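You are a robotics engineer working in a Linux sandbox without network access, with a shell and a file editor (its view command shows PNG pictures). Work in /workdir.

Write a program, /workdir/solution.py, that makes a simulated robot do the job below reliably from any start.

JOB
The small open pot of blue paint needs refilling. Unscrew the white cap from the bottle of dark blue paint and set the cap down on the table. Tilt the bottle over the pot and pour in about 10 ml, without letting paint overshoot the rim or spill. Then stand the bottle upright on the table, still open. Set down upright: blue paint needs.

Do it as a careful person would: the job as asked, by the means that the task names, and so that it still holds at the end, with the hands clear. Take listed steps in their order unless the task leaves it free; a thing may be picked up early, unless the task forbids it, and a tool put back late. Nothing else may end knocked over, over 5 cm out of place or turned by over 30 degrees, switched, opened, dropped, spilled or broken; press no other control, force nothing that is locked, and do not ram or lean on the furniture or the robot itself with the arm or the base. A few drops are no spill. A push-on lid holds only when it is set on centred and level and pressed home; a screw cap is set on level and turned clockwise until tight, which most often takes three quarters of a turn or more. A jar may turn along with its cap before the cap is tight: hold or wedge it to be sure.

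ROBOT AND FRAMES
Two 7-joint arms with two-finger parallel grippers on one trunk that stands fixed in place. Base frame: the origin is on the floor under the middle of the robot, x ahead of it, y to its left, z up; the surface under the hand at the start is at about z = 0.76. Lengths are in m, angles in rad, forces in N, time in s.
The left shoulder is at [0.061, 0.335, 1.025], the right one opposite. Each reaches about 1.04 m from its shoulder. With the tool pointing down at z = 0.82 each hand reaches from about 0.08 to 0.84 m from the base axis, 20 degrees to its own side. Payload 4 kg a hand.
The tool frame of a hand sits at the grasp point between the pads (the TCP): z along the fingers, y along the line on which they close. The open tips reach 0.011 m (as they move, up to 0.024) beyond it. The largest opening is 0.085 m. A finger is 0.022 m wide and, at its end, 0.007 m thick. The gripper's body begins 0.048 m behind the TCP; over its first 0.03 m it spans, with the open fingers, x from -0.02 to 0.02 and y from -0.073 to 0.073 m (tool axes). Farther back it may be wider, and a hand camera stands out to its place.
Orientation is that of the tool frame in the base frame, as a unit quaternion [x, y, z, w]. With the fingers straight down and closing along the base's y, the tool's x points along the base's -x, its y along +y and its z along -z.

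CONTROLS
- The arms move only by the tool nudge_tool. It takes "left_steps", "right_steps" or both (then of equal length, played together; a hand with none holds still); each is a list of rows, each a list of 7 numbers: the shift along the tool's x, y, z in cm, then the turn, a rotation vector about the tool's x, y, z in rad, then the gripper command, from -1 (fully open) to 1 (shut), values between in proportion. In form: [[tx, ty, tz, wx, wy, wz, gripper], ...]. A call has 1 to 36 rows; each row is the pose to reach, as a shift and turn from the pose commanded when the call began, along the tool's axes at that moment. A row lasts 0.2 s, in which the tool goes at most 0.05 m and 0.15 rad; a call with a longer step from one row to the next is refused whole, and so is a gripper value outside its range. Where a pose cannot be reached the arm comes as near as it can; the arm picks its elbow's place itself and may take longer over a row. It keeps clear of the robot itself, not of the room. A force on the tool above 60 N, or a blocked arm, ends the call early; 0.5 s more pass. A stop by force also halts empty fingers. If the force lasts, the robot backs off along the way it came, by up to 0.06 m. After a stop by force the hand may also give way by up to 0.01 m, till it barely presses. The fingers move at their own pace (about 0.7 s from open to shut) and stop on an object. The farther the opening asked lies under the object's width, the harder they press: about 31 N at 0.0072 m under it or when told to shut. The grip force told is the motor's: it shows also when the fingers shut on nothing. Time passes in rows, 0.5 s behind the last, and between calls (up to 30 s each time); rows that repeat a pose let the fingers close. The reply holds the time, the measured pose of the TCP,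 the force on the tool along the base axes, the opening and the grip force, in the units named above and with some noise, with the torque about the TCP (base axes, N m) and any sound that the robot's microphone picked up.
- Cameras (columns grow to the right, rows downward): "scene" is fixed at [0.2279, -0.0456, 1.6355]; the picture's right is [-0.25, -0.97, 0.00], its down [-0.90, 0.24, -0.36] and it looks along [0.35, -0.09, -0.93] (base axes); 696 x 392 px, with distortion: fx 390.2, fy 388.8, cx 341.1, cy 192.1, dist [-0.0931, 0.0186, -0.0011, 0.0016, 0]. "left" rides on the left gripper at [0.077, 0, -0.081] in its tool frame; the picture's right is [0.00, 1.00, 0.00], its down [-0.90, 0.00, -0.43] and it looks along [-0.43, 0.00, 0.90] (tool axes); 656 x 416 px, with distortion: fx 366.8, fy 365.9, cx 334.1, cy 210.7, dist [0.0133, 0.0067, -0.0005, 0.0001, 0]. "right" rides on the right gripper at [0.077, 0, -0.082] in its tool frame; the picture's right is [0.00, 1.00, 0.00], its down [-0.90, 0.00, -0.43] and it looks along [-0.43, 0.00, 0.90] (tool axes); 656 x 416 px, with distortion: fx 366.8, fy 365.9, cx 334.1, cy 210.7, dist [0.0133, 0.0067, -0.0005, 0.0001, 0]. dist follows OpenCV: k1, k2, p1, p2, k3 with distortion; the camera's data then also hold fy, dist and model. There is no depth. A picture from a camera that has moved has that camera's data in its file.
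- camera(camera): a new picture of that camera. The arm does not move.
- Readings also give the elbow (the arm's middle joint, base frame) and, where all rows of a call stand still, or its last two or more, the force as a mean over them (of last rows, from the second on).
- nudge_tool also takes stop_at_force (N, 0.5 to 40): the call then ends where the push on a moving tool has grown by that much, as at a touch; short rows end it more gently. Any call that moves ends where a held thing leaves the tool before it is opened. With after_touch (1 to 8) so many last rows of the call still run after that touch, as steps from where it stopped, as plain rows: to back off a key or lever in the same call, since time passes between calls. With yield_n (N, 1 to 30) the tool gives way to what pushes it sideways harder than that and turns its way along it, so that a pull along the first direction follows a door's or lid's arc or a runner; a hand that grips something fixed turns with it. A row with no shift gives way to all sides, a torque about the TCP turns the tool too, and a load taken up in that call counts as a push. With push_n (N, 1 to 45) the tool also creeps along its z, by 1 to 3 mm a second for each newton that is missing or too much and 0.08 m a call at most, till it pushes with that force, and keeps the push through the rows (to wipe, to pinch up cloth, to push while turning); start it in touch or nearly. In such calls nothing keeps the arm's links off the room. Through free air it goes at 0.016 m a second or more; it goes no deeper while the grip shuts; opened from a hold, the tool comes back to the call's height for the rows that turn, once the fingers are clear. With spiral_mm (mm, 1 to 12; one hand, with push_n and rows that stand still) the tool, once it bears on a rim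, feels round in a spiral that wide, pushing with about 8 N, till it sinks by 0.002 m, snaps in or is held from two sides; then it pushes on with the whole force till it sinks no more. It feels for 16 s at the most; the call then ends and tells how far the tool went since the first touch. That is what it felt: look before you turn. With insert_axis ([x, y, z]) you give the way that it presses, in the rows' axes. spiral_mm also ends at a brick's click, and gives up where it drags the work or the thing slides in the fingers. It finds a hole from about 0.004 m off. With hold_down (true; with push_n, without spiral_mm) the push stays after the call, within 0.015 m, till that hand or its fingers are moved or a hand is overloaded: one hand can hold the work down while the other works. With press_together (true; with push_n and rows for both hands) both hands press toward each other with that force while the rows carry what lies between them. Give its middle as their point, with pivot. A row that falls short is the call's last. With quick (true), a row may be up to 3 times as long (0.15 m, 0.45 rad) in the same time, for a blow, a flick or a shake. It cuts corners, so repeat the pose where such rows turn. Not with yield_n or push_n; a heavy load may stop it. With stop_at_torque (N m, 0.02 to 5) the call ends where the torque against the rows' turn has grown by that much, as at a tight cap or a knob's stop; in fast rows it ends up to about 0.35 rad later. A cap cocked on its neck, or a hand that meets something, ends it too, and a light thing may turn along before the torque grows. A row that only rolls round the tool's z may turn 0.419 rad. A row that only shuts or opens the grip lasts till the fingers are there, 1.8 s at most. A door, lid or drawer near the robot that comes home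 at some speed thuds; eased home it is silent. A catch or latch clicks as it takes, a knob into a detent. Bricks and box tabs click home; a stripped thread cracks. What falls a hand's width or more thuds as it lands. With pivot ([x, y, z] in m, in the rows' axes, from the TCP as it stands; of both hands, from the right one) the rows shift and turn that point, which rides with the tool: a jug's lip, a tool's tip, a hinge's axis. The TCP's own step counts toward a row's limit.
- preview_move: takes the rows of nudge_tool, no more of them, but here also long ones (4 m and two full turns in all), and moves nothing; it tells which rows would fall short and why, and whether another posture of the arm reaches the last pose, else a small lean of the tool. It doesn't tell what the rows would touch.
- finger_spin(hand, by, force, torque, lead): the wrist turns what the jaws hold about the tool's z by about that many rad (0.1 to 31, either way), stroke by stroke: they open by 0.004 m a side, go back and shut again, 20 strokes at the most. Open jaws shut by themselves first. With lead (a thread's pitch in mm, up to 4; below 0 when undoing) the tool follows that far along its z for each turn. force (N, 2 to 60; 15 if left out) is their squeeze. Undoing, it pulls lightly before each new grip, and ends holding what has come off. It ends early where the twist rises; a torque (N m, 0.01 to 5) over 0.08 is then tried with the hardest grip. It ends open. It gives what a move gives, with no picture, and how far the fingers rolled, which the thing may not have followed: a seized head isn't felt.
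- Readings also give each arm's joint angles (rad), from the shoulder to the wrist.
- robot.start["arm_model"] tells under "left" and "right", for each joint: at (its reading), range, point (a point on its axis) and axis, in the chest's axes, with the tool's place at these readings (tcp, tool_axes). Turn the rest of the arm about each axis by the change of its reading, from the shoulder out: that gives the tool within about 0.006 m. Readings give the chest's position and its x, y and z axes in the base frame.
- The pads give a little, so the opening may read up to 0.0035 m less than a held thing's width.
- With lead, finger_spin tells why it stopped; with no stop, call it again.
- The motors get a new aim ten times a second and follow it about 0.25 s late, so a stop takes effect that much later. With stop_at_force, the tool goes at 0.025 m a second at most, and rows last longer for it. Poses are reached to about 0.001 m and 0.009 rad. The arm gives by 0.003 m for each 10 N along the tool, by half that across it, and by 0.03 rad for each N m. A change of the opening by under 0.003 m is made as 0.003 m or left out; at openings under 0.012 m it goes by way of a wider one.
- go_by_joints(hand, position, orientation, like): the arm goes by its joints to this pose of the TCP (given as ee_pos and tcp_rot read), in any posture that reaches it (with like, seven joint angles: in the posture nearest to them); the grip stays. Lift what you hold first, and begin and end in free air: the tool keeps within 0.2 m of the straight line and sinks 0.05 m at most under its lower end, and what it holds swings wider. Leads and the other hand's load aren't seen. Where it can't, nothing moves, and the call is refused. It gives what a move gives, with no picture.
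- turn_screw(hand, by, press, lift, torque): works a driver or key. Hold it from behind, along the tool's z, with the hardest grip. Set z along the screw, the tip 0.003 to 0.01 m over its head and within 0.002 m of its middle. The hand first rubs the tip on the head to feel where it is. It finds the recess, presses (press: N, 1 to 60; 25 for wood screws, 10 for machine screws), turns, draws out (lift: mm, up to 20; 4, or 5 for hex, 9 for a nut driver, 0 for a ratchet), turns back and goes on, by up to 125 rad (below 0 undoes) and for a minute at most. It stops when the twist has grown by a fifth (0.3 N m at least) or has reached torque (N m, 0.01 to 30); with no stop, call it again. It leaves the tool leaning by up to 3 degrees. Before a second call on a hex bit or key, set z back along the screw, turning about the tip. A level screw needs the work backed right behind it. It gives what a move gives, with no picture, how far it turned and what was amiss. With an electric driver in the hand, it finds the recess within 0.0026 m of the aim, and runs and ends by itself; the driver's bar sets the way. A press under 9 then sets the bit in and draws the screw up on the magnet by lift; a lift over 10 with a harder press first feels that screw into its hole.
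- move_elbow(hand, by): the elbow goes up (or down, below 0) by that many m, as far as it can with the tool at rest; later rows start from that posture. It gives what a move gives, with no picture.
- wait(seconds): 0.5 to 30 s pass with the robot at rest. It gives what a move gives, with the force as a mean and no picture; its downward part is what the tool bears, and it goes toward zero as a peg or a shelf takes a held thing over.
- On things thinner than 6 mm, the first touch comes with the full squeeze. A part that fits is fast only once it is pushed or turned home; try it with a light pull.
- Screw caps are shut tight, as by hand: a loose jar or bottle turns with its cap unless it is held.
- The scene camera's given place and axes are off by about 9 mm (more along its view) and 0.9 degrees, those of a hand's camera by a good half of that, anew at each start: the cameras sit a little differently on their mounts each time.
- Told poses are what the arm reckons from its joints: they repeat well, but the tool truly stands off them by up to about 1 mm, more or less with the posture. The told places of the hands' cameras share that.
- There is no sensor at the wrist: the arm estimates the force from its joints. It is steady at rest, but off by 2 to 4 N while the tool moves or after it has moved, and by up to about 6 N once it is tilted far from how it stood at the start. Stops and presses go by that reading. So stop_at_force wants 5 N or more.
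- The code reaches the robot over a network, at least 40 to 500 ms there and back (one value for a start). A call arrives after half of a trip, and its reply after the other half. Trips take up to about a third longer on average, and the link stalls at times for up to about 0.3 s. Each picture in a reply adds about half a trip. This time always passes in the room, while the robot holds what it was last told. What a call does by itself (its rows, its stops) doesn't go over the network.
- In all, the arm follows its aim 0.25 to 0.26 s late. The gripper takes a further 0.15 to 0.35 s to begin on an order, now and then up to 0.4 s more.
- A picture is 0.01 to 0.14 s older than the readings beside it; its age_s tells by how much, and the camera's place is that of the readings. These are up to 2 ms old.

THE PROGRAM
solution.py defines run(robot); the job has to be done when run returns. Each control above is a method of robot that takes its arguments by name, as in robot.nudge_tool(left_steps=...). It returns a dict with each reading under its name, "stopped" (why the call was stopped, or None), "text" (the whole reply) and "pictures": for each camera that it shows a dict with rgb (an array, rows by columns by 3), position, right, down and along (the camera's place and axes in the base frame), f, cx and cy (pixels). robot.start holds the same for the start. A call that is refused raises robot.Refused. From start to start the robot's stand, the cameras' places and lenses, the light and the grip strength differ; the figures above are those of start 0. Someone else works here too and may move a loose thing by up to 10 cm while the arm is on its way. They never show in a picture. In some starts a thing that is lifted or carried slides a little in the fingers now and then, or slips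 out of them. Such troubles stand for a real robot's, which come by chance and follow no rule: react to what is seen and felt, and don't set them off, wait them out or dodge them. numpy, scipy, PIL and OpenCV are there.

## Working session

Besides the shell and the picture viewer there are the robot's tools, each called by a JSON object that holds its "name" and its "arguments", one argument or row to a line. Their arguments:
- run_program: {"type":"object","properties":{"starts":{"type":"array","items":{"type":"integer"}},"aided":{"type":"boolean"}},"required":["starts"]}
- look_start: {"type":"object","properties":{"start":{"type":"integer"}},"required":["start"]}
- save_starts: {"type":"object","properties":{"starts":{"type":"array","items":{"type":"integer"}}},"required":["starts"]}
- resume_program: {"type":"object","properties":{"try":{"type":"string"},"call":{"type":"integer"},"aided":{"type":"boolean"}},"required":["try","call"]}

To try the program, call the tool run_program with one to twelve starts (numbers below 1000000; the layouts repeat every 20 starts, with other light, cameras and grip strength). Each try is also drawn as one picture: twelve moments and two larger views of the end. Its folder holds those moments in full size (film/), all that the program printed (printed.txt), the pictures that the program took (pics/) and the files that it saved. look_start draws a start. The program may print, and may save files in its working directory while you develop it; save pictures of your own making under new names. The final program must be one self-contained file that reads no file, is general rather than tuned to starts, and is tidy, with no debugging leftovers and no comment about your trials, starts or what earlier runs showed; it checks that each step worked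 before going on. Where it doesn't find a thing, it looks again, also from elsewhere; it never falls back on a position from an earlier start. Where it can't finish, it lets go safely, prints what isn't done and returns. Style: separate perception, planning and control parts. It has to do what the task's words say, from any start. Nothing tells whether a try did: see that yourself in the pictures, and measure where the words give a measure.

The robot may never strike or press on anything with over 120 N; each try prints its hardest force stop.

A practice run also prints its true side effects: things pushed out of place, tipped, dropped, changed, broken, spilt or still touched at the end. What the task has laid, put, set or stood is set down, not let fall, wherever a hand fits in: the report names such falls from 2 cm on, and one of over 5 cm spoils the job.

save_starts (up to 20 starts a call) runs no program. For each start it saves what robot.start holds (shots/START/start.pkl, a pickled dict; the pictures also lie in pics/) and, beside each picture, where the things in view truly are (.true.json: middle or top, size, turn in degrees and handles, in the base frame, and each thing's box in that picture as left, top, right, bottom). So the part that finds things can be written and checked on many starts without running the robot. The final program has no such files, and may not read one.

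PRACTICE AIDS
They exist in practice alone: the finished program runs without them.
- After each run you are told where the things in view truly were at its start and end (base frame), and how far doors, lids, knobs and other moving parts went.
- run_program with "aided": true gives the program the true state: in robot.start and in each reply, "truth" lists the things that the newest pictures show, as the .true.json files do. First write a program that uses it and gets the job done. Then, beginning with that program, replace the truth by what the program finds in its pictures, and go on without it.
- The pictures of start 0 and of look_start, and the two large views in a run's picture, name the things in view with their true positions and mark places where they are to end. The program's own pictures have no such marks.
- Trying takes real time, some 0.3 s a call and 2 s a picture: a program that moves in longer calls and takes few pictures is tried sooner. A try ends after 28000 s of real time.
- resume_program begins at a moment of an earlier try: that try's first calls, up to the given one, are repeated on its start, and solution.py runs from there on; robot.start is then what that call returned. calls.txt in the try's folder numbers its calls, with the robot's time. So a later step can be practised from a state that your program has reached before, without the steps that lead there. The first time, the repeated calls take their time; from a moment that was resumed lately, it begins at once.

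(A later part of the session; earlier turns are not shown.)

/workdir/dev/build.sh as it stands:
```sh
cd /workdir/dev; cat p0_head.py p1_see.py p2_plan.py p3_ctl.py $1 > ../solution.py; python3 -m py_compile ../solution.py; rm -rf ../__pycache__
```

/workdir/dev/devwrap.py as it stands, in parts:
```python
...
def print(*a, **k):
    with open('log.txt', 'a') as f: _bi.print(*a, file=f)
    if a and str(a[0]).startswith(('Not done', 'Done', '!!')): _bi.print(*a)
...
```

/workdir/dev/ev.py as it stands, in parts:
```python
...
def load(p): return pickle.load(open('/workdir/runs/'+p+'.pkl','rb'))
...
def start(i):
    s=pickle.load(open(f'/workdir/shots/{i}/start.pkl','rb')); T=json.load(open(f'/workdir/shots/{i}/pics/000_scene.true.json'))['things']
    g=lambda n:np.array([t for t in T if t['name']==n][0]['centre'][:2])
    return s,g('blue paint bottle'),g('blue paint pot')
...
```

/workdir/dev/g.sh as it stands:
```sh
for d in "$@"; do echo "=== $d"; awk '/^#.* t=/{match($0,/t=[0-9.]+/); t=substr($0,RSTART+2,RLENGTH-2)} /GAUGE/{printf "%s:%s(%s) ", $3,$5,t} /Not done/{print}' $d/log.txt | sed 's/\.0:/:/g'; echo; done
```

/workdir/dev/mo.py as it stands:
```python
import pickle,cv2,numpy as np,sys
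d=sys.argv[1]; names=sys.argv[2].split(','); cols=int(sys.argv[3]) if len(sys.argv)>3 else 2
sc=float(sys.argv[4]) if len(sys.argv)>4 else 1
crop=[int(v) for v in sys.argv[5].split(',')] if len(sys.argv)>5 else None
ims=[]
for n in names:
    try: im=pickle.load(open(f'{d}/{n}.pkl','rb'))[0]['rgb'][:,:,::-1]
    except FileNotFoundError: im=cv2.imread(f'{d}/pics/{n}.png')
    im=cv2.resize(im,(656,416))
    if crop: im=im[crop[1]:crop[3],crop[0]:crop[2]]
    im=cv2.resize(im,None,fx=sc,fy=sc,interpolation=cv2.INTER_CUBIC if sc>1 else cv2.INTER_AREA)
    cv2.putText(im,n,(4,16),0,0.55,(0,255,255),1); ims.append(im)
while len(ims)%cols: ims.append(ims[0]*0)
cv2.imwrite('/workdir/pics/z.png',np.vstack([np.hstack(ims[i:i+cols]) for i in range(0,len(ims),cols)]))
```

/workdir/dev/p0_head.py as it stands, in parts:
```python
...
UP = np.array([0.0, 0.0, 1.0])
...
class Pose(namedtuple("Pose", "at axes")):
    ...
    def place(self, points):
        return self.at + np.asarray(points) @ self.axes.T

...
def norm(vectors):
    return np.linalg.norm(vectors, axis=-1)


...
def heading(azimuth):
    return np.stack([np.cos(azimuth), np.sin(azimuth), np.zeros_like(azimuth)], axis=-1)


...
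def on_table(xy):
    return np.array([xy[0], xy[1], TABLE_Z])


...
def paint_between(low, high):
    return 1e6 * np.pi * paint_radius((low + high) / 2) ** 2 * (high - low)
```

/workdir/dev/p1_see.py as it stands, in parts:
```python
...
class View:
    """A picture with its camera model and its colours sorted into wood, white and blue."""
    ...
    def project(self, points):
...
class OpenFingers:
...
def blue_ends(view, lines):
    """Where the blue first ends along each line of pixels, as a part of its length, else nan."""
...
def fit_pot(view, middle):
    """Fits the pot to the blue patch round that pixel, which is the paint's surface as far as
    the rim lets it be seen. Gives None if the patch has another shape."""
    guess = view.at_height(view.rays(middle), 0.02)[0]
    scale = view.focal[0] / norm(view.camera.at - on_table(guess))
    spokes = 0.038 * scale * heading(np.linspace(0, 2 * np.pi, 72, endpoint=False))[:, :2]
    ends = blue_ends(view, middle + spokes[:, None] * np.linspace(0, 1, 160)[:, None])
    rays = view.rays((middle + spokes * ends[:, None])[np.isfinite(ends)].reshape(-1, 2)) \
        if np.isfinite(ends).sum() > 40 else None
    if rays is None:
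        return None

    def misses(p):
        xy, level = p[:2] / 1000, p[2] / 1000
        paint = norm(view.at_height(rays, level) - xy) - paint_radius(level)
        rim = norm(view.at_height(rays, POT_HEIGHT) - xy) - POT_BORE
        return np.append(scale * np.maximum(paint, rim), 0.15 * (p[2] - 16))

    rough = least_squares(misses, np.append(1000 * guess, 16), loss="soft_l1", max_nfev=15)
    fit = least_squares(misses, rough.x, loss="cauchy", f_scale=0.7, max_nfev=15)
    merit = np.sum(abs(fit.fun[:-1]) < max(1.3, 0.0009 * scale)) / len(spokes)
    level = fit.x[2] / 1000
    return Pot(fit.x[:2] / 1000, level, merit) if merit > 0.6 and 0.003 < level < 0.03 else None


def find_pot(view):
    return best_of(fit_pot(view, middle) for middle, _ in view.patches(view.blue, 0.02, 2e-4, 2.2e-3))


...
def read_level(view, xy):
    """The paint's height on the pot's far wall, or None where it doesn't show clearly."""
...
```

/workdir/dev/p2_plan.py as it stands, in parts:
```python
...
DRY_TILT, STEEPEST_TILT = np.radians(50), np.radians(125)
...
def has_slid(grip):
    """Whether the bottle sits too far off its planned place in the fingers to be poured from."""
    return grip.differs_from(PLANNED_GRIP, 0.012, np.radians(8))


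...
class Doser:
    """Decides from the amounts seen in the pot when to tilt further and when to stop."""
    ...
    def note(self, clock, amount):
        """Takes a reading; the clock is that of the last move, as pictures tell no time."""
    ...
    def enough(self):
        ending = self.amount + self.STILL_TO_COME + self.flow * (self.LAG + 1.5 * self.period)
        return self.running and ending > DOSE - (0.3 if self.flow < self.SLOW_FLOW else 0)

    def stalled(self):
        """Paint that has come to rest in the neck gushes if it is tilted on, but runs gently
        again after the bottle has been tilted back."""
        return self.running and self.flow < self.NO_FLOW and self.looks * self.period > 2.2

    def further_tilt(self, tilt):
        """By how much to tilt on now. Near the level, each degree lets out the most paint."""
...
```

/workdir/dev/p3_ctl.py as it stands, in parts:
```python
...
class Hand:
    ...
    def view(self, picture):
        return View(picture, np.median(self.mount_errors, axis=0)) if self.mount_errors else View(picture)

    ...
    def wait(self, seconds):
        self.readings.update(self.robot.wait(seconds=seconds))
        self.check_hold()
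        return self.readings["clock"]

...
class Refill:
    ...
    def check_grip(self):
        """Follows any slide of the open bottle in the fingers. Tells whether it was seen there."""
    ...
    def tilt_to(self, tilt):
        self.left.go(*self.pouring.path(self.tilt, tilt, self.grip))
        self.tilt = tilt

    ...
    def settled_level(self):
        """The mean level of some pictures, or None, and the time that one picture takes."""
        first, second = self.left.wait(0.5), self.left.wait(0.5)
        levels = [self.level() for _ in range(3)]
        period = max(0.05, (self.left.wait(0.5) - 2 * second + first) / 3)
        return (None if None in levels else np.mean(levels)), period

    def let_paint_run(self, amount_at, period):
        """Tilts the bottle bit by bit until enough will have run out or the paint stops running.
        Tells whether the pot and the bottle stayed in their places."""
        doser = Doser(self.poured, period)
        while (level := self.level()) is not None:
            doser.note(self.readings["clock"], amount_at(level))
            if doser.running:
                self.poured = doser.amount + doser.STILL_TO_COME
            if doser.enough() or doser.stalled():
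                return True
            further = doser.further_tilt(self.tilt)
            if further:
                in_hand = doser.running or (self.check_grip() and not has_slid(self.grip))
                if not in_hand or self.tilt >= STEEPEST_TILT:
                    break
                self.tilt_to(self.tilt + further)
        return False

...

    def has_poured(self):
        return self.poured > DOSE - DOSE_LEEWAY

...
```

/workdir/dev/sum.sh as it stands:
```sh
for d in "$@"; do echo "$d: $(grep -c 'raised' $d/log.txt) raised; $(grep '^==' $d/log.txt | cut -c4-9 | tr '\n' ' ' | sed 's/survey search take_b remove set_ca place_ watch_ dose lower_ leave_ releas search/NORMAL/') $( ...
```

```bash
cd /workdir/runs; sh ../dev/sum.sh 020_start*; grep -v "cam \|GAUGE" 020_start19/log.txt | sed -n '/INJECT drop/,$p' | grep -v "nudge_\|wait\|fit_bottle\|wears" | cut -c1-140 | head -120; sh ../dev/g.sh 020_start19 | cut -c1-6000
```

```text
020_start10: 0 raised; survey search take_b remove twist_ place_ watch_ INJECT abando releas search take_b watch_ dose let_pa lower_ leave_ releas search  onset 92.0 cut 94.8 7.94 flow 0.61 T 0.53 !! inject ('botdrop', 5) !! dose 9.90 Done: 9.9 ml poured. 
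020_start13: 0 raised; survey search take_b remove twist_ place_ watch_ INJECT abando releas search take_b watch_ dose let_pa lower_ leave_ releas search  onset 98.0 cut 98.9 8.37 flow 0.72 T 0.70 !! inject ('botdrop', 6) !! dose 10.32 Done: 10.3 ml poured. 
020_start17: 0 raised; survey search INJECT INJECT take_b releas search remove twist_ place_ watch_ dose let_pa lower_ leave_ releas search  onset 96.0 cut 99.0 8.08 flow 0.56 T 0.67 !! inject ('bottle', -0.06, 0.07) !! dose 9.78 Done: 9.8 ml poured. 
020_start18: 0 raised; survey search take_b remove twist_ place_ watch_ INJECT abando releas search take_b lower_ watch_ dose let_pa lower_ leave_ releas search  onset 98.0 cut 99.5 7.74 flow 2.05 T 0.13 !! inject ('botdrop', 7) !! dose 9.42 Done: 9.4 ml poured. 
020_start19: 0 raised; survey search take_b remove twist_ place_ watch_ INJECT dose let_pa lower_ releas take_b releas search lower_ watch_ dose let_pa lower_ watch_ dose let_pa lower_ leave_ releas search  onset 78.0 cut 97.0 8.48 flow 0.74 T 0.10 !! inject ('botdrop', 4) !! dose 0.40 !! dose 4.70 !! dose 9.95 Done: 9.9 ml poured. 
020_start6: 0 raised; survey search INJECT INJECT take_b releas search remove twist_ place_ watch_ dose let_pa let_pa let_pa lower_ leave_ releas search  onset 94.0 cut 97.9 8.24 flow 0.59 T 0.67 !! inject ('bottle', -0.09, 0.03) !! dose 10.49 Done: 10.5 ml poured. 
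== INJECT drop
      TRUE blue paint bottle (0.557, 0.02, 0.81) 0
      TRUE blue paint bottle (0.554, 0.02, 0.81) 2
#35 preview every row is in reach
      TRUE blue paint bottle (0.586, -0.039, 0.811) 37
== dose
== let_paint_run
    measure_grip [-33.2  -1.5  41.7] z[ 59.   0. -80.]
      TRUE blue paint bottle (0.578, -0.038, 0.84) 79
!! dose 0.40
== lower_bottle
#53 preview every row is in reach
      TRUE blue paint bottle (0.534, 0.075, 0.822) 35
    measure_grip [-43.6  -1.   49.6] z[ 61.   0. -79.]
      TRUE blue paint bottle (0.534, 0.073, 0.816) 34
      TRUE blue paint bottle (0.534, 0.072, 0.808) 34
      TRUE blue paint bottle (0.534, 0.073, 0.808) 34
    measure_grip [-37.4  -0.9  51. ] z[ 56.   0. -83.]
== release_bottle
      TRUE blue paint bottle (0.541, 0.041, 0.777) 90
== take_bottle
#65 preview every row is in reach
== release_bottle
== search
    find_bottle None
    find_bottle None
    find_bottle ([527.9  91.  777.4] z[ 31. -95.   0.], 0.9485)
#74 preview every row is in reach
      TRUE blue paint bottle (0.54, 0.041, 0.777) 90
== lower_bottle
#84 preview every row is in reach
      TRUE blue paint bottle (0.539, 0.051, 0.841) 0
    measure_grip [-43.4   1.1  14.7] z[ 99.   0. -16.]
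      TRUE blue paint bottle (0.538, 0.05, 0.823) 0
      TRUE blue paint bottle (0.538, 0.05, 0.81) 0
    measure_grip [-42.5   0.6  15.2] z[ 99.   0. -17.]
== watch_pot
#91 preview every row is in reach
    find_pot ([540.  -99.8], 0.0129, 1.0000)
#95 preview every row is in reach
      TRUE blue paint bottle (0.568, -0.069, 0.836) 50
== dose
      TRUE blue paint bottle (0.568, -0.068, 0.836) 50
== let_paint_run
    measure_grip [-42.1   0.2  15.4] z[ 99.   0. -17.]
      TRUE blue paint bottle (0.569, -0.067, 0.832) 54
      TRUE blue paint bottle (0.569, -0.068, 0.833) 54
      TRUE blue paint bottle (0.57, -0.067, 0.833) 54
      TRUE blue paint bottle (0.569, -0.067, 0.833) 54
    measure_grip [-41.6   0.   15.4] z[ 98.   0. -17.]
      TRUE blue paint bottle (0.571, -0.066, 0.831) 58
    measure_grip [-41.7   0.5  16.1] z[ 98.   0. -18.]
      TRUE blue paint bottle (0.572, -0.064, 0.828) 62
      TRUE blue paint bottle (0.572, -0.065, 0.829) 62
      TRUE blue paint bottle (0.572, -0.065, 0.828) 62
      TRUE blue paint bottle (0.571, -0.065, 0.828) 62
    measure_grip [-41.6   0.8  15.4] z[ 99.   0. -16.]
      TRUE blue paint bottle (0.572, -0.064, 0.826) 66
      TRUE blue paint bottle (0.572, -0.064, 0.825) 66
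    measure_grip [-41.5   0.5  15. ] z[ 99.   0. -16.]
      TRUE blue paint bottle (0.572, -0.064, 0.823) 70
      TRUE blue paint bottle (0.573, -0.064, 0.823) 70
      TRUE blue paint bottle (0.573, -0.064, 0.822) 70
    measure_grip [-42.3   0.5  15.1] z[ 99.   0. -16.]
      TRUE blue paint bottle (0.573, -0.063, 0.82) 74
    measure_grip [-41.7   0.5  14.6] z[ 99.   0. -16.]
      TRUE blue paint bottle (0.573, -0.062, 0.817) 78
      TRUE blue paint bottle (0.573, -0.063, 0.817) 78
    measure_grip [-40.7  -0.4  15.2] z[ 99.   0. -17.]
      TRUE blue paint bottle (0.573, -0.063, 0.816) 80
    measure_grip [-41.9   0.8  14.9] z[ 99.   0. -16.]
      TRUE blue paint bottle (0.574, -0.063, 0.814) 82
    measure_grip [-41.4   0.5  15.3] z[ 99.   0. -17.]
      TRUE blue paint bottle (0.574, -0.063, 0.813) 84
    measure_grip [-41.5   0.9  15.6] z[ 99.   0. -17.]
      TRUE blue paint bottle (0.573, -0.063, 0.813) 86
    measure_grip [-41.7   0.4  15. ] z[ 99.   0. -16.]
      TRUE blue paint bottle (0.573, -0.063, 0.813) 88
      TRUE blue paint bottle (0.573, -0.063, 0.814) 88
    measure_grip [-41.3  -0.1  14.6] z[ 99.   0. -16.]
      TRUE blue paint bottle (0.573, -0.063, 0.815) 90
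      TRUE blue paint bottle (0.573, -0.063, 0.816) 90
    measure_grip [-41.1   0.4  15.3] z[ 99.   0. -17.]
      TRUE blue paint bottle (0.573, -0.063, 0.817) 92
      TRUE blue paint bottle (0.573, -0.063, 0.819) 93
      TRUE blue paint bottle (0.573, -0.064, 0.819) 93
      TRUE blue paint bottle (0.573, -0.063, 0.819) 93
      TRUE blue paint bottle (0.572, -0.064, 0.819) 95
      TRUE blue paint bottle (0.572, -0.064, 0.82) 95
      TRUE blue paint bottle (0.573, -0.064, 0.823) 70
      TRUE blue paint bottle (0.572, -0.064, 0.823) 70
!! dose 4.70
== lower_bottle
      TRUE blue paint bottle (0.569, -0.068, 0.836) 50
#330 preview every row is in reach
      TRUE blue paint bottle (0.539, 0.05, 0.842) 0
    measure_grip [-43.1   0.9  14.8] z[ 99.   0. -16.]
      TRUE blue paint bottle (0.539, 0.05, 0.823) 0
      TRUE blue paint bottle (0.539, 0.05, 0.81) 0
    measure_grip [-42.2   0.6  15.2] z[ 99.   0. -17.]
== watch_pot
#337 preview every row is in reach
    find_pot ([540.  -99.7], 0.0160, 0.9861)
#341 preview every row is in reach
      TRUE blue paint bottle (0.569, -0.068, 0.835) 50
== dose
      TRUE blue paint bottle (0.568, -0.069, 0.835) 50
== let_paint_run
    measure_grip [-42.    0.4  14.7] z[ 99.   0. -16.]
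      TRUE blue paint bottle (0.569, -0.068, 0.832) 54
      TRUE blue paint bottle (0.569, -0.068, 0.833) 54
    measure_grip [-41.8   0.4  15.6] z[ 98.   0. -17.]
      TRUE blue paint bottle (0.571, -0.066, 0.831) 58
      TRUE blue paint bottle (0.57, -0.066, 0.831) 58
    measure_grip [-41.3   0.9  16.1] z[ 98.   0. -18.]
      TRUE blue paint bottle (0.571, -0.065, 0.828) 62
    measure_grip [-42.6   0.6  14.9] z[ 99.   0. -16.]
      TRUE blue paint bottle (0.572, -0.064, 0.825) 66
    measure_grip [-41.6   0.6  15.4] z[ 99.   0. -16.]
      TRUE blue paint bottle (0.572, -0.063, 0.823) 70
=== 020_start19
50:0.03(83.1) 50:0.35(150.4) 50:0.33(150.4) 50:0.46(150.4) 50:0.45(150.4) 50:0.45(150.4) 50:0.35(150.4) 50:0.44(150.4) 50:0.47(150.4) 50:0.45(150.4) 50:0.33(150.4) 50:0.47(150.4) 54:0.39(153.1) 54:0.43(153.1) 54:0.44(153.1) 54:0.41(153.1) 54:0.43(153.1) 54:0.40(153.1) 54:0.39(153.1) 54:0.40(153.1) 54:0.41(153.1) 54:0.40(153.1) 54:0.43(153.1) 58:0.44(155.6) 58:0.41(155.6) 58:0.41(155.6) 58:0.39(155.6) 58:0.39(155.6) 58:0.38(155.6) 58:0.37(155.6) 58:0.38(155.6) 58:0.35(155.6) 58:0.36(155.6) 58:0.36(155.6) 62:0.51(158.5) 62:0.41(158.5) 62:0.39(158.5) 62:0.42(158.5) 62:0.36(158.5) 62:0.39(158.5) 62:0.39(158.5) 62:0.34(158.5) 62:0.32(158.5) 62:0.35(158.5) 62:0.38(158.5) 66:0.47(161.1) 66:0.36(161.1) 66:0.39(161.1) 66:0.35(161.1) 66:0.36(161.1) 66:0.34(161.1) 66:0.46(161.1) 66:0.46(161.1) 66:0.35(161.1) 66:0.37(161.1) 66:0.48(161.1) 70:0.49(163.7) 70:0.53(163.7) 70:0.31(163.7) 70:0.54(163.7) 70:0.50(163.7) 70:0.45(163.7) 70:0.48(163.7) 70:0.49(163.7) 70:0.53(163.7) 70:0.48(163.7) 70:0.47(163.7) 74:0.48(166.2) 74:0.41(166.2) 74:0.40(166.2) 74:0.37(166.2) 74:0.51(166.2) 74:0.41(166.2) 74:0.51(166.2) 74:0.52(166.2) 74:0.53(166.2) 74:0.39(166.2) 74:0.51(166.2) 78:0.49(168.6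) 78:0.64(168.6) 78:0.56(168.6) 78:0.54(168.6) 78:0.52(168.6) 78:0.55(168.6) 78:0.54(168.6) 78:0.54(168.6) 78:0.55(168.6) 78:0.57(168.6) 78:0.57(168.6) 80:0.48(171.3) 80:0.50(171.3) 80:0.45(171.3) 80:0.47(171.3) 80:0.51(171.3) 80:0.49(171.3) 80:0.44(171.3) 80:0.47(171.3) 80:0.49(171.3) 80:0.50(171.3) 80:0.42(171.3) 82:0.41(173.7) 82:0.48(173.7) 82:0.55(173.7) 82:0.51(173.7) 82:0.47(173.7) 82:0.47(173.7) 82:0.51(173.7) 82:0.47(173.7) 82:0.46(173.7) 82:0.47(173.7) 82:0.51(173.7) 84:0.49(176.3) 84:0.55(176.3) 84:0.56(176.3) 84:0.54(176.3) 84:0.57(176.3) 84:0.54(176.3) 84:0.57(176.3) 84:0.51(176.3) 84:0.53(176.3) 84:0.52(176.3) 84:0.53(176.3) 86:0.61(178.9) 86:0.42(178.9) 86:0.41(178.9) 86:0.50(178.9) 86:0.59(178.9) 86:0.60(178.9) 86:0.57(178.9) 86:0.57(178.9) 86:0.60(178.9) 86:0.59(178.9) 86:0.59(178.9) 88:0.47(181.4) 88:0.57(181.4) 88:0.44(181.4) 88:0.56(181.4) 88:0.51(181.4) 88:0.56(181.4) 88:0.53(181.4) 88:0.53(181.4) 88:0.54(181.4) 88:0.54(181.4) 88:0.51(181.4) 90:0.40(183.9) 90:0.44(183.9) 90:0.46(183.9) 90:0.41(183.9) 90:0.43(183.9) 90:0.43(183.9) 90:0.45(183.9) 90:0.43(183.9) 90:0.43(183.9) 90:0.43(183.9) 90:0.42(183.9) 92:-0.17(186.8) 92:-0.22(186.8) 92:-0.15(186.8) 92:-0.15(186.8) 92:-0.18(186.8) 92:-0.15(186.8) 92:-0.02(186.8) 92:-0.06(186.8) 92:0.03(186.8) 92:0.04(186.8) 92:0.06(186.8) 92:0.15(186.8) 93.5:0.50(189.0) 93.5:0.68(189.0) 93.5:0.72(189.0) 93.5:0.82(189.0) 93.5:0.83(189.0) 93.5:0.91(189.0) 93.5:0.95(189.0) 93.5:1.10(189.0) 93.5:1.20(189.0) 93.5:1.23(189.0) 93.5:1.31(189.0) 95:1.79(190.9) 95:1.83(190.9) 95:1.98(190.9) 95:2.18(190.9) 95:2.22(190.9) 95:2.25(190.9) 95:2.39(190.9) 95:2.58(190.9) 95:2.60(190.9) 95:2.73(190.9) 50:4.71(220.8) 50:4.70(220.8) 50:4.69(220.8) 50:4.66(220.8) 50:4.70(220.8) 50:4.70(220.8) 50:4.67(220.8) 50:4.70(220.8) 50:4.69(220.8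) 50:4.72(220.8) 50:4.71(220.8) 50:4.67(220.8) 50:4.69(220.8) 50:4.70(220.8) 54:4.59(223.6) 54:4.73(223.6) 54:4.62(223.6) 54:4.48(223.6) 54:4.74(223.6) 54:4.73(223.6) 54:4.62(223.6) 54:4.49(223.6) 54:4.74(223.6) 54:4.73(223.6) 54:4.73(223.6) 54:4.75(223.6) 54:4.72(223.6) 54:4.73(223.6) 58:4.39(226.3) 58:4.67(226.3) 58:4.68(226.3) 58:4.76(226.3) 58:4.71(226.3) 58:4.63(226.3) 58:4.65(226.3) 58:4.67(226.3) 58:4.66(226.3) 58:4.58(226.3) 58:4.61(226.3) 58:4.60(226.3) 58:4.60(226.3) 58:4.58(226.3) 62:4.55(229.4) 62:4.49(229.4) 62:4.66(229.4) 62:4.49(229.4) 62:4.50(229.4) 62:4.63(229.4) 62:4.60(229.4) 62:4.57(229.4) 62:4.73(229.4) 62:4.61(229.4) 62:4.58(229.4) 62:4.59(229.4) 62:4.74(229.4) 62:4.60(229.4) 66:4.60(232.4) 66:4.72(232.4) 66:4.76(232.4) 66:4.77(232.4) 66:4.78(232.4) 66:4.71(232.4) 66:4.68(232.4) 66:4.68(232.4) 66:4.72(232.4) 66:4.73(232.4) 66:4.71(232.4) 66:4.70(232.4) 66:4.71(232.4) 66:4.72(232.4) 70:4.44(235.2) 70:4.72(235.2) 70:4.74(235.2) 70:4.71(235.2) 70:4.68(235.2) 70:4.81(235.2) 70:4.67(235.2) 70:4.71(235.2) 70:4.69(235.2) 70:4.78(235.2) 70:4.82(235.2) 70:4.67(235.2) 70:4.68(235.2) 70:4.77(235.2) 74:4.64(238.2) 74:4.79(238.2) 74:4.72(238.2) 74:4.72(238.2) 74:4.67(238.2) 74:4.68(238.2) 74:4.70(238.2) 74:4.71(238.2) 74:4.67(238.2) 74:4.69(238.2) 74:4.71(238.2) 74:4.70(238.2) 74:4.68(238.2) 74:4.70(238.2) 78:4.79(241.1) 78:4.60(241.1) 78:4.73(241.1) 78:4.81(241.1) 78:4.81(241.1) 78:4.80(241.1) 78:4.82(241.1) 78:4.81(241.1) 78:4.81(241.1) 78:4.74(241.1) 78:4.71(241.1) 78:4.77(241.1) 78:4.73(241.1) 78:4.70(241.1) 80:4.76(243.9) 80:4.77(243.9) 80:4.79(243.9) 80:4.77(243.9) 80:4.90(243.9) 80:4.78(243.9) 80:4.79(243.9) 80:4.75(243.9) 80:4.84(243.9) 80:4.75(243.9) 80:4.77(243.9) 80:4.72(243.9) 80:4.87(243.9) 80:4.75(243.9) 82:4.78(246.7) 82:4.81(246.7) 82:4.80(246.7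) 82:4.76(246.7) 82:4.94(246.7) 82:4.90(246.7) 82:4.80(246.7) 82:4.78(246.7) 82:4.75(246.7) 82:4.86(246.7) 82:4.78(246.7) 82:4.74(246.7) 82:4.89(246.7) 82:4.92(246.7) 84:4.83(249.6) 84:4.84(249.6) 84:4.81(249.6) 84:4.81(249.6) 84:4.78(249.6) 84:4.75(249.6) 84:4.77(249.6) 84:4.78(249.6) 84:4.81(249.6) 84:4.78(249.6) 84:4.81(249.6) 84:4.82(249.6) 84:4.78(249.6) 84:4.77(249.6) 86:4.75(252.5) 86:4.71(252.5) 86:4.82(252.5) 86:4.81(252.5) 86:4.83(252.5) 86:4.81(252.5) 86:4.81(252.5) 86:4.81(252.5) 86:4.83(252.5) 86:4.86(252.5) 86:4.79(252.5) 86:4.78(252.5) 86:4.81(252.5) 86:4.83(252.5) 88:4.68(255.5) 88:4.77(255.5) 88:4.78(255.5) 88:4.77(255.5) 88:4.64(255.5) 88:4.75(255.5) 88:4.69(255.5) 88:4.74(255.5) 88:4.79(255.5) 88:4.80(255.5) 88:4.78(255.5) 88:4.70(255.5) 88:4.75(255.5) 88:4.76(255.5) 90:4.76(258.3) 90:4.79(258.3) 90:4.82(258.3) 90:4.78(258.3) 90:4.79(258.3) 90:4.68(258.3) 90:4.79(258.3) 90:4.77(258.3) 90:4.77(258.3) 90:4.85(258.3) 90:4.72(258.3) 90:4.79(258.3) 90:4.80(258.3) 90:4.82(258.3) 92:4.69(261.1) 92:4.75(261.1) 92:4.79(261.1) 92:4.68(261.1) 92:4.68(261.1) 92:4.81(261.1) 92:4.80(261.1) 92:4.79(261.1) 92:4.79(261.1) 92:4.77(261.1) 92:4.80(261.1) 92:4.75(261.1) 92:4.79(261.1) 92:4.82(261.1) 9
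```

View /workdir/runs/020_start18/film.png

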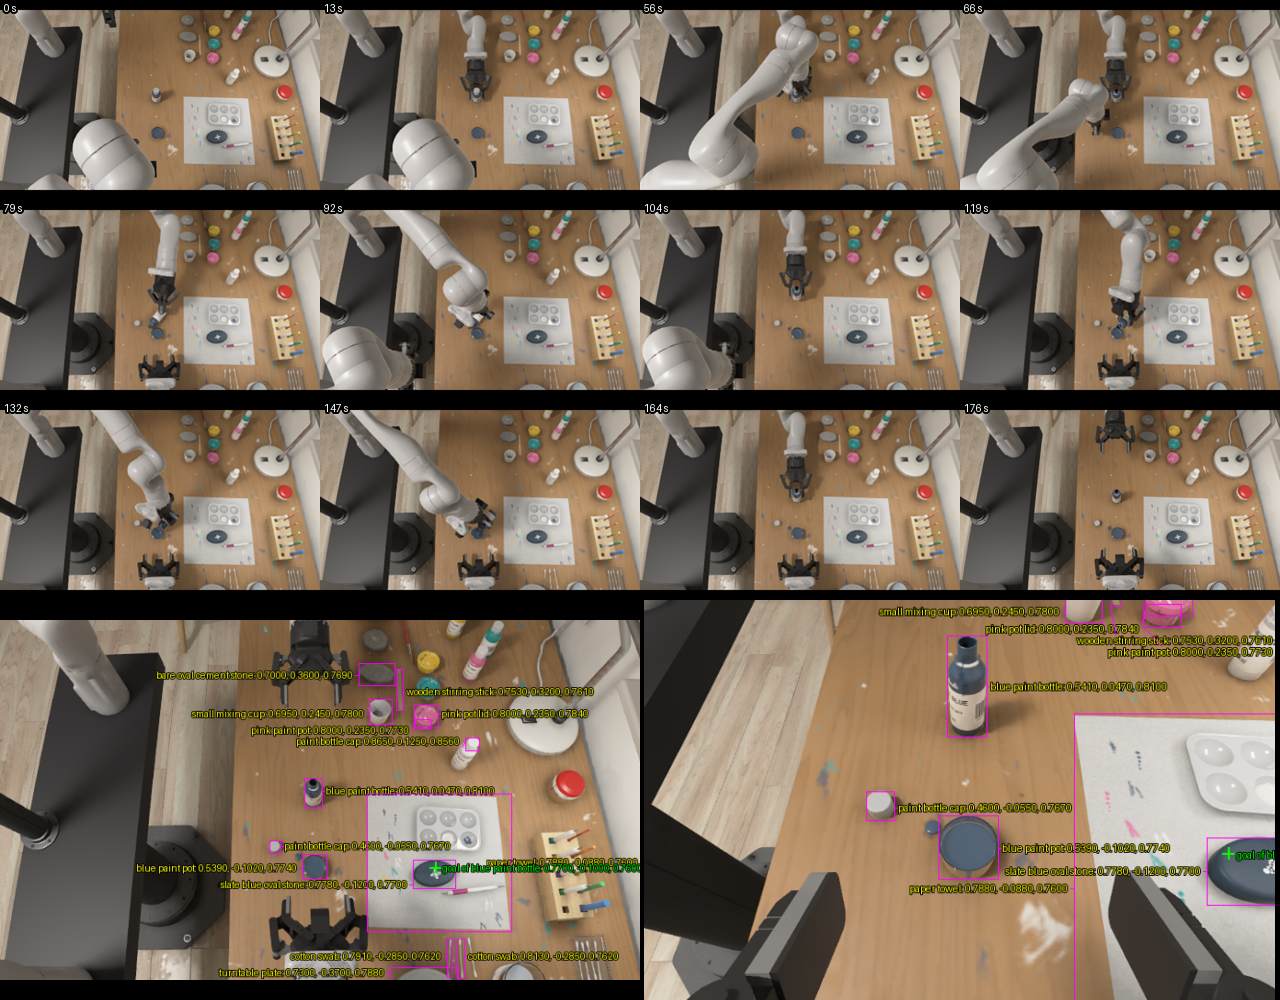

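```bash
cd /workdir/runs; grep -n "cam right\|GAUGE\|^==" 020_start18/log.txt | awk '/==/{print} /cam right/{c=$1} /GAUGE/{print c,$4,$6,$10}' | sed 's/^[0-9]*://' | tr '\n' '|' | cut -c1-3000; echo; grep -B3 -A8 "poured 2.73" 020_start19/log.txt | cut -c1-150
```

```text
== survey|== search|== take_bottle|== remove_cap|== twist_cap_off|== place_cap|== watch_pot|== INJECT drop|== abandon_bottle|== release_bottle|== search|== take_bottle|== lower_bottle|== watch_pot|== dose|== let_paint_run|#68 50.0 0.02 0.00|#71 54.0 -0.08 0.00|#74 58.0 -0.11 0.00|#77 62.0 -0.05 0.05|#80 66.0 0.03 0.05|#83 70.0 -0.21 0.00|#86 74.0 -0.08 0.10|#89 78.0 -0.06 0.01|#92 80.0 0.05 0.08|#95 82.0 -0.04 0.00|#98 84.0 0.04 0.05|#101 86.0 0.02 0.00|#104 88.0 -0.10 0.00|#107 90.0 -0.17 0.00|#110 92.0 -0.15 0.01|#113 94.0 -0.14 0.01|#116 96.0 -0.09 0.04|#119 98.0 3.57 2.61|#120 98.0 4.42 6.42|#121 98.0 4.94 5.15|#122 98.0 5.19 3.97|#123 98.0 5.09 2.87|#124 98.0 5.18 1.88|#125 98.0 5.22 1.41|#126 98.0 5.18 0.80|#127 98.0 5.18 0.57|#128 98.0 5.17 0.50|#129 98.0 5.34 0.38|#131 99.5 6.84 0.27|#132 99.5 6.92 0.60|#133 99.5 7.19 1.45|#134 99.5 7.46 1.81|#135 99.5 7.82 2.05|== lower_bottle|== leave_bottle|== release_bottle|== search|

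#318 cam right
    GAUGE tilt 95.0 poured 2.60 est 2.60 flow 0.78 T 0.13
#319 cam right
    GAUGE tilt 95.0 poured 2.73 est 2.71 flow 0.79 T 0.13
#320 cam right
#321 nudge_ left n=4 t=193.5 [576.2 -56.1 829.1] w=33.1 F [1.5, 1.2, -1.3] q 0.19 0.93 -0.66 1.39 0.49 0.69 1.33  
      TRUE blue paint bottle (0.573, -0.064, 0.823) 70
#322 wait left n=0 t=197.0 [575.8 -55.9 829. ] w=33.1 F [1.8, 1.2, -1.5] q 0.19 0.93 -0.66 1.39 0.49 0.69 1.33  
      TRUE blue paint bottle (0.572, -0.064, 0.823) 70
#323 wait left n=0 t=198.1 [575.8 -55.9 829. ] w=33.1 F [1.7, 1.1, -1.5] q 0.19 0.93 -0.66 1.39 0.49 0.69 1.33  
#324 wait left n=0 t=199.2 [575.8 -55.9 829. ] w=33.1 F [1.7, 1.2, -1.6] q 0.19 0.93 -0.66 1.39 0.49 0.69 1.33  
#325 cam right
```

```bash
cd /workdir/runs; python3 ../dev/mo.py 020_start18 c068,c116,c119,c121,c129,c131,c135,c140 4 1.2 200,40,470,290; cp ../pics/z.png ../pics/z1.png; python3 ../dev/mo.py 020_start19 c318,c319,c320,c325 4 1.2 200,40,470,290; python3 -c "
import cv2,numpy as np
a=cv2.imread('/workdir/pics/z1.png');b=cv2.imread('/workdir/pics/z.png');cv2.imwrite('/workdir/pics/z.png',np.vstack([a,b]))"
```

```text
(no output)
```

View /workdir/pics/z.png

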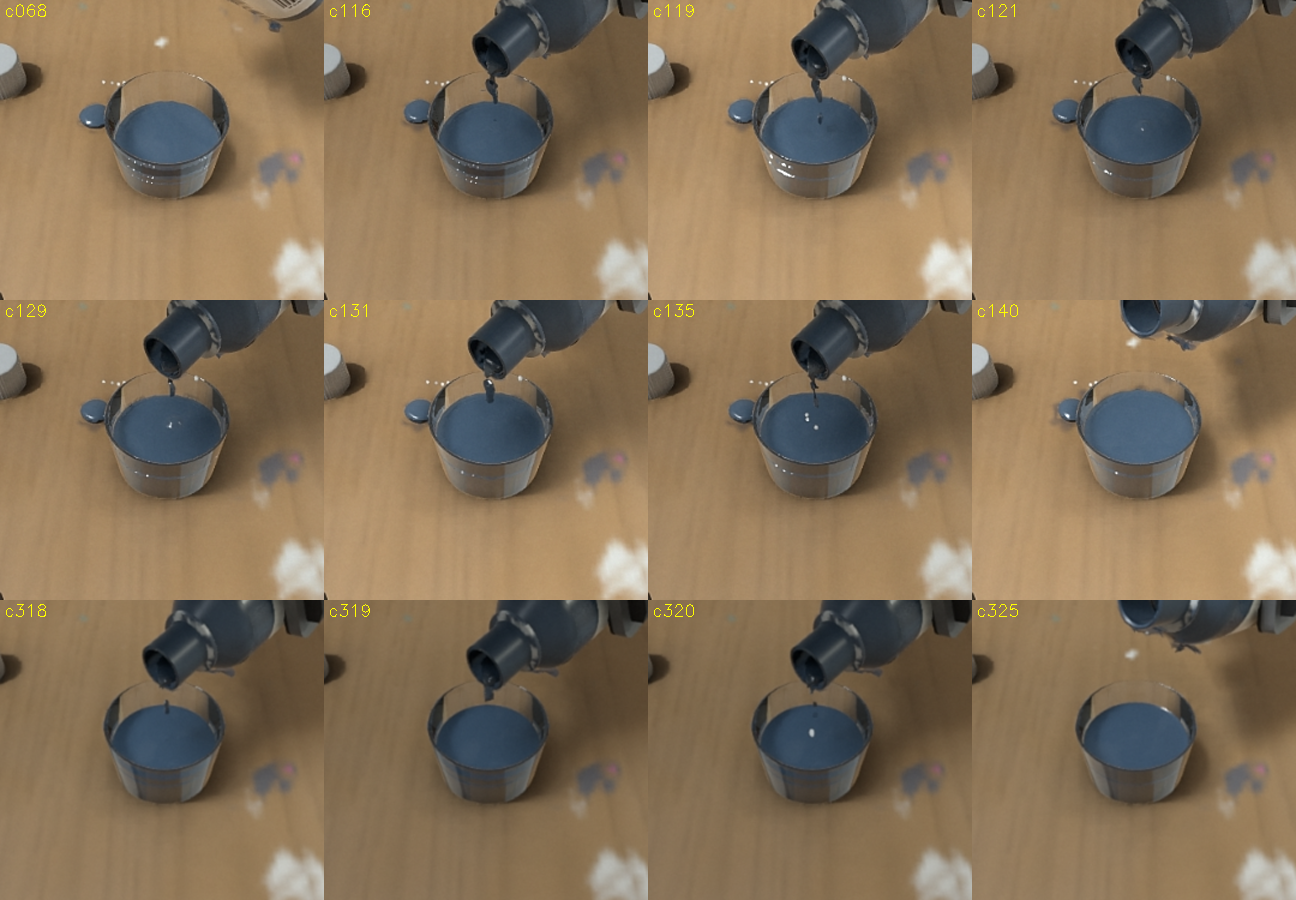

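```bash
cd /workdir/dev; cat > t25.py <<'EOF'
import pickle,re,glob,sys,time
src=open('p0_head.py').read()+open('p1_see.py').read()
exec(src)
from multiprocessing import Pool
def job(d):
    L=open(d+'/log.txt').read().split('\n'); out=[]; pot=None; ind=False; errs=[]; side=None
    for l in L:
        m=re.match(r'#(\d+) cam (\w+)',l)
        if m: side=m.group(2)
        if 'measure_mount_error [' in l:
            v=np.array([float(x) for x in re.findall(r'-?[\d.]+',l)])/1000
            if side=='right' or (side is None and getattr(job,'k',0)==1): errs.append(v)
            if side is None: job.k=getattr(job,'k',0)+1
        if 'find_pot ([' in l: pot=np.array([float(x) for x in re.findall(r'-?[\d.]+',l)[:2]])/1000
        if l.startswith('== dose'): ind=True
        if l.startswith('== lower'): ind=False
        if m and ind and side=='right':
            pic=pickle.load(open('%s/c%03d.pkl'%(d,int(m.group(1))),'rb'))[0]
            v=View(pic,np.median(errs,axis=0))
            p=fit_pot(v,v.project(on_table(pot)+0.02*UP))
            out.append((int(m.group(1)),p.merit if p else 0,norm(p.xy-pot) if p else 9,read_level(v,pot)))
    job.k=0
    bad=[o for o in out if o[2]>0.004 or o[3] is None]
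    return d,len(out),min([o[1] for o in out if o[1]] or [0]),max([o[2] for o in out if o[1]] or [0]),bad[:4]
with Pool(4) as P:
    for r in P.imap(job,sorted(sum((glob.glob(a) for a in sys.argv[1:]),[]))): print(r[0][-12:],r[1],'%.2f %.4f'%r[2:4],r[4])
EOF
nproc; OMP_NUM_THREADS=1 timeout 560 python3 t25.py '../runs/020_*' '../runs/019_start1[2-6]' '../runs/018_*'
```

```text
2
s/018_start0 30 0.97 0.0004 []
/018_start10 0 0.00 0.0000 []
/018_start11 63 0.96 0.0007 []
s/018_start3 74 0.97 0.0004 []
s/018_start4 54 0.99 0.0008 []
s/018_start8 43 0.96 0.0007 [(45, 0, 9, None), (46, 0, 9, None), (47, 0, 9, None)]
/019_start12 44 0.99 0.0006 []
/019_start13 31 1.00 0.0006 []
/019_start14 88 0.97 0.0007 [(45, 0, 9, None), (46, 0, 9, None), (47, 0, 9, None)]
/019_start15 36 0.99 0.0008 []
/019_start16 117 0.96 0.0006 []
/020_start10 33 0.96 0.0005 []
/020_start13 31 0.97 0.0007 []
/020_start17 36 0.99 0.0005 []
/020_start18 39 0.89 0.0009 []
/020_start19 480 0.64 0.0050 [(320, np.float64(0.6388888888888888), np.float64(0.005025850102335482), 0.014750202752565793)]
s/020_start6 53 0.97 0.0004 []
```

```bash
cd /workdir/dev; python3 - <<'EOF'
p=open('p1_see.py').read()
old=p[p.index("    spokes = 0.038 * scale"):p.index("    def misses(p):")]
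new='''    spokes = scale * heading(np.linspace(0, 2 * np.pi, 72, endpoint=False))[:, :2]
    radii = np.linspace(0.004, 0.038, 145)      # the very middle glints where the stream lands
    ends = radii[0] + np.ptp(radii) * blue_ends(view, middle + spokes[:, None] * radii[:, None])
    if np.isfinite(ends).sum() <= 40:
        return None
    rays = view.rays((middle + spokes * ends[:, None])[np.isfinite(ends)])

'''
p=p.replace(old,new)
open('p1_see.py','w').write(p)
p=open('p3_ctl.py').read()
old=p[p.index("    def let_paint_run("):p.index("    def has_poured(")]
new='''    def grip_is_sound(self):
        return self.check_grip() and not has_slid(self.grip)

    def let_paint_run(self, amount_at, period):
        """Tilts the bottle bit by bit until enough will have run out, the paint stops running,
        or the pot or the bottle isn't seen in its place."""
        doser = Doser(self.poured, period)
        while (level := self.level()) is not None:
            doser.note(self.readings["clock"], amount_at(level))
            if doser.running:
                self.poured = doser.amount + doser.STILL_TO_COME
            if doser.enough() or doser.stalled():
                return
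            further = doser.further_tilt(self.tilt)
            if further:
                if self.tilt >= STEEPEST_TILT or not (doser.running or self.grip_is_sound()):
                    return
                self.tilt_to(self.tilt + further)

    def dose(self):
        """Pours, tilts back and reads how much has come, until that is enough or something moves."""
        before = self.poured
        empty, period = self.settled_level()
        if empty is None:
            return

        def amount_at(level):
            return before + paint_between(empty, level)

        for _ in range(4):
            self.let_paint_run(amount_at, period)
            steepest = self.tilt
            if has_slid(self.grip) and self.poured == before:
                return
            self.tilt_to(max(DRY_TILT, steepest - np.radians(25)))
            self.left.wait(3)
            level, _ = self.settled_level()
            if level is None:
                return
            self.poured = amount_at(level)
            if self.has_poured() or steepest >= STEEPEST_TILT or not self.grip_is_sound():
                return
            self.tilt_to(steepest)

'''
p=p.replace(old,new)
open('p3_ctl.py','w').write(p)
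EOF
OMP_NUM_THREADS=1 timeout 500 python3 t25.py '../runs/020_*' '../runs/019_start1[2-6]'; cat > t26.py <<'EOF'
import pickle,json,glob
exec(open('p0_head.py').read()+open('p1_see.py').read())
for s in range(20):
    st=pickle.load(open(f'../shots/{s}/start.pkl','rb')); row=[]
    for side in ('left','right'):
        p=find_pot(View(st['pictures'][side])); row.append('%s %.2f'%((1000*p.xy).round(),p.merit) if p else None)
    print(s,row)
EOF
python3 t26.py
```

```text
/019_start12 44 0.99 0.0006 []
/019_start13 31 1.00 0.0006 []
/019_start14 88 0.96 0.0008 [(45, 0, 9, None), (46, 0, 9, None), (47, 0, 9, None)]
/019_start15 36 0.99 0.0007 []
/019_start16 117 0.97 0.0005 []
/020_start10 33 0.96 0.0005 []
/020_start13 31 0.97 0.0007 []
/020_start17 36 0.99 0.0005 []
/020_start18 39 0.93 0.0009 []
/020_start19 480 0.96 0.0007 []
s/020_start6 53 0.97 0.0004 []
0 ['[ 484. -144.] 1.00', '[ 490. -150.] 1.00']
1 ['[ 593. -102.] 0.85', '[ 588. -108.] 1.00']
2 ['[533. -99.] 1.00', '[ 542. -104.] 1.00']
3 ['[ 496. -145.] 1.00', '[ 486. -156.] 0.99']
4 ['[ 591. -105.] 0.93', '[ 587. -103.] 0.93']
5 ['[532. -98.] 1.00', '[ 544. -106.] 0.94']
6 ['[ 492. -149.] 1.00', '[ 485. -151.] 0.92']
7 ['[ 589. -108.] 0.92', '[ 589. -108.] 1.00']
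8 ['[ 542. -110.] 0.71', '[535. -99.] 1.00']
9 ['[ 493. -157.] 1.00', '[ 488. -153.] 0.94']
10 ['[ 587. -103.] 0.93', '[591. -98.] 1.00']
11 ['[538. -86.] 1.00', '[ 541. -108.] 0.94']
12 ['[590. -94.] 0.89', '[589. -95.] 1.00']
13 ['[ 539. -101.] 1.00', '[ 543. -100.] 1.00']
14 [None, '[ 541. -101.] 0.94']
15 ['[ 540. -107.] 1.00', '[ 539. -107.] 1.00']
16 ['[ 538. -100.] 0.97', '[ 539. -107.] 0.90']
17 ['[535. -98.] 1.00', '[537. -96.] 0.99']
18 ['[ 544. -106.] 1.00', '[537. -96.] 1.00']
19 ['[535. -94.] 0.96', '[544. -98.] 0.94']
```

```bash
cd /workdir/dev; python3 - <<'EOF'
p=open('p3_ctl.py').read()
old='''            if has_slid(self.grip) and self.poured == before:
                return
'''
assert old in p; p=p.replace(old,'')
open('p3_ctl.py','w').write(p)
EOF
cat t20.py; cd ../runs; sed -n '/INJECT drop/,/release_bottle/p' 020_start19/log.txt | cut -c1-150 | grep -v "cam right\|wait"
```

```text
import pickle,sys,time
exec(open('/workdir/dev/p0_head.py').read()+open('/workdir/dev/p1_see.py').read()+open('/workdir/dev/p2_plan.py').read())
np.set_printoptions(precision=1,suppress=True,linewidth=200)
def data():
    out=[]
    for f in ('grips_a.pkl','grips_b.pkl','grips_c.pkl','grips_d.pkl'):
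        try: out+=[(f[6],)+x for x in pickle.load(open('/workdir/dev/'+f,'rb'))]
        except FileNotFoundError: pass
    for i,(f,pic,tool,g,me,t) in enumerate(out):
        yield f+str(i),View(pic,me),Pose(*tool),Pose(*g)
def swing(a,b): return np.degrees(turn_between(a.axes,b.axes)[1])
if __name__=='__main__':
  rows=[]
  for i,v,tool,g in data():
    t=time.process_time(); m=measure_grip(v,tool,PLANNED_GRIP); t=time.process_time()-t
    d=1000*(g.place(.05*UP)-PLANNED_GRIP.place(.05*UP)); big=norm(d)>2.5
    if m is None: print(i,d,round(swing(PLANNED_GRIP,g)),'NONE',round(t,2)); continue
    e=1000*(m.place(.1*UP)-g.place(.1*UP))
    if big or norm(e)>3 or abs(swing(g,m))>3: print(i,d,round(swing(PLANNED_GRIP,g)),'mouth err',e,'swing err %.1f'%swing(g,m),'t',round(t,2))
== INJECT drop
#33 nudge_ left n=3 t=74.8 [550.3  10.  840. ] w=84.7 F [0.6, 2.3, 0.7] q -0.34 1.20 -0.74 1.57 -0.70 0.74 2.37  
      TRUE blue paint bottle (0.557, 0.02, 0.81) 0
#34 nudge_ left n=1 t=76.4 [550.8   9.6 841.7] w=31.2 F [0.9, 1.9, 5.0] q -0.34 1.20 -0.74 1.57 -0.70 0.74 2.37  
      TRUE blue paint bottle (0.554, 0.02, 0.81) 2
#35 preview every row is in reach
#36 nudge_ left n=13 t=79.6 [571.9 -63.3 830.7] w=30.4 F [-1.1, 2.9, 1.9] q 0.19 0.96 -0.39 1.30 -0.36 0.80 2.00  
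      TRUE blue paint bottle (0.586, -0.039, 0.811) 37
== dose
== let_paint_run
    GAUGE tilt 50.0 poured 0.03 est 0.03 flow 0.00 T 0.10
#44 cam left
    measure_grip [-33.2  -1.5  41.7] z[ 59.   0. -80.]
#45 nudge_ left n=8 t=85.9 [565.7 -69.7 835.8] w=30.4 F [-0.4, 0.9, -2.8] q 0.92 0.87 0.24 1.27 0.10 0.84 1.24  
      TRUE blue paint bottle (0.578, -0.038, 0.84) 79
!! dose 0.40
== lower_bottle
#53 preview every row is in reach
#54 nudge_ left n=13 t=96.1 [537.6  48.4 844.1] w=30.4 F [-0.5, 3.1, 0.5] q -0.06 0.80 -0.41 1.69 -0.59 0.64 1.83  
      TRUE blue paint bottle (0.534, 0.075, 0.822) 35
#55 cam left
    measure_grip [-43.6  -1.   49.6] z[ 61.   0. -79.]
#56 nudge_ left n=2 t=97.7 [537.9  46.5 837.8] w=30.4 F [-0.6, 0.1, 0.7] q -0.07 0.82 -0.43 1.69 -0.61 0.62 1.85  
      TRUE blue paint bottle (0.534, 0.073, 0.816) 34
#57 nudge_ left n=17 t=100.0 [538.1  45.9 830.1] w=30.4 F [-1.0, 2.5, 1.8] q -0.07 0.83 -0.42 1.69 -0.60 0.61 1.86 stopped in row 9 (left hand): the f
      TRUE blue paint bottle (0.534, 0.072, 0.808) 34
#59 nudge_ left n=11 t=102.4 [538.2  46.1 830.2] w=30.0 F [-0.7, 0.8, 0.2] q -0.07 0.84 -0.43 1.69 -0.60 0.61 1.86 stopped in row 4 (left hand): the f
      TRUE blue paint bottle (0.534, 0.073, 0.808) 34
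#61 cam left
    measure_grip [-37.4  -0.9  51. ] z[ 56.   0. -83.]
== release_bottle
```

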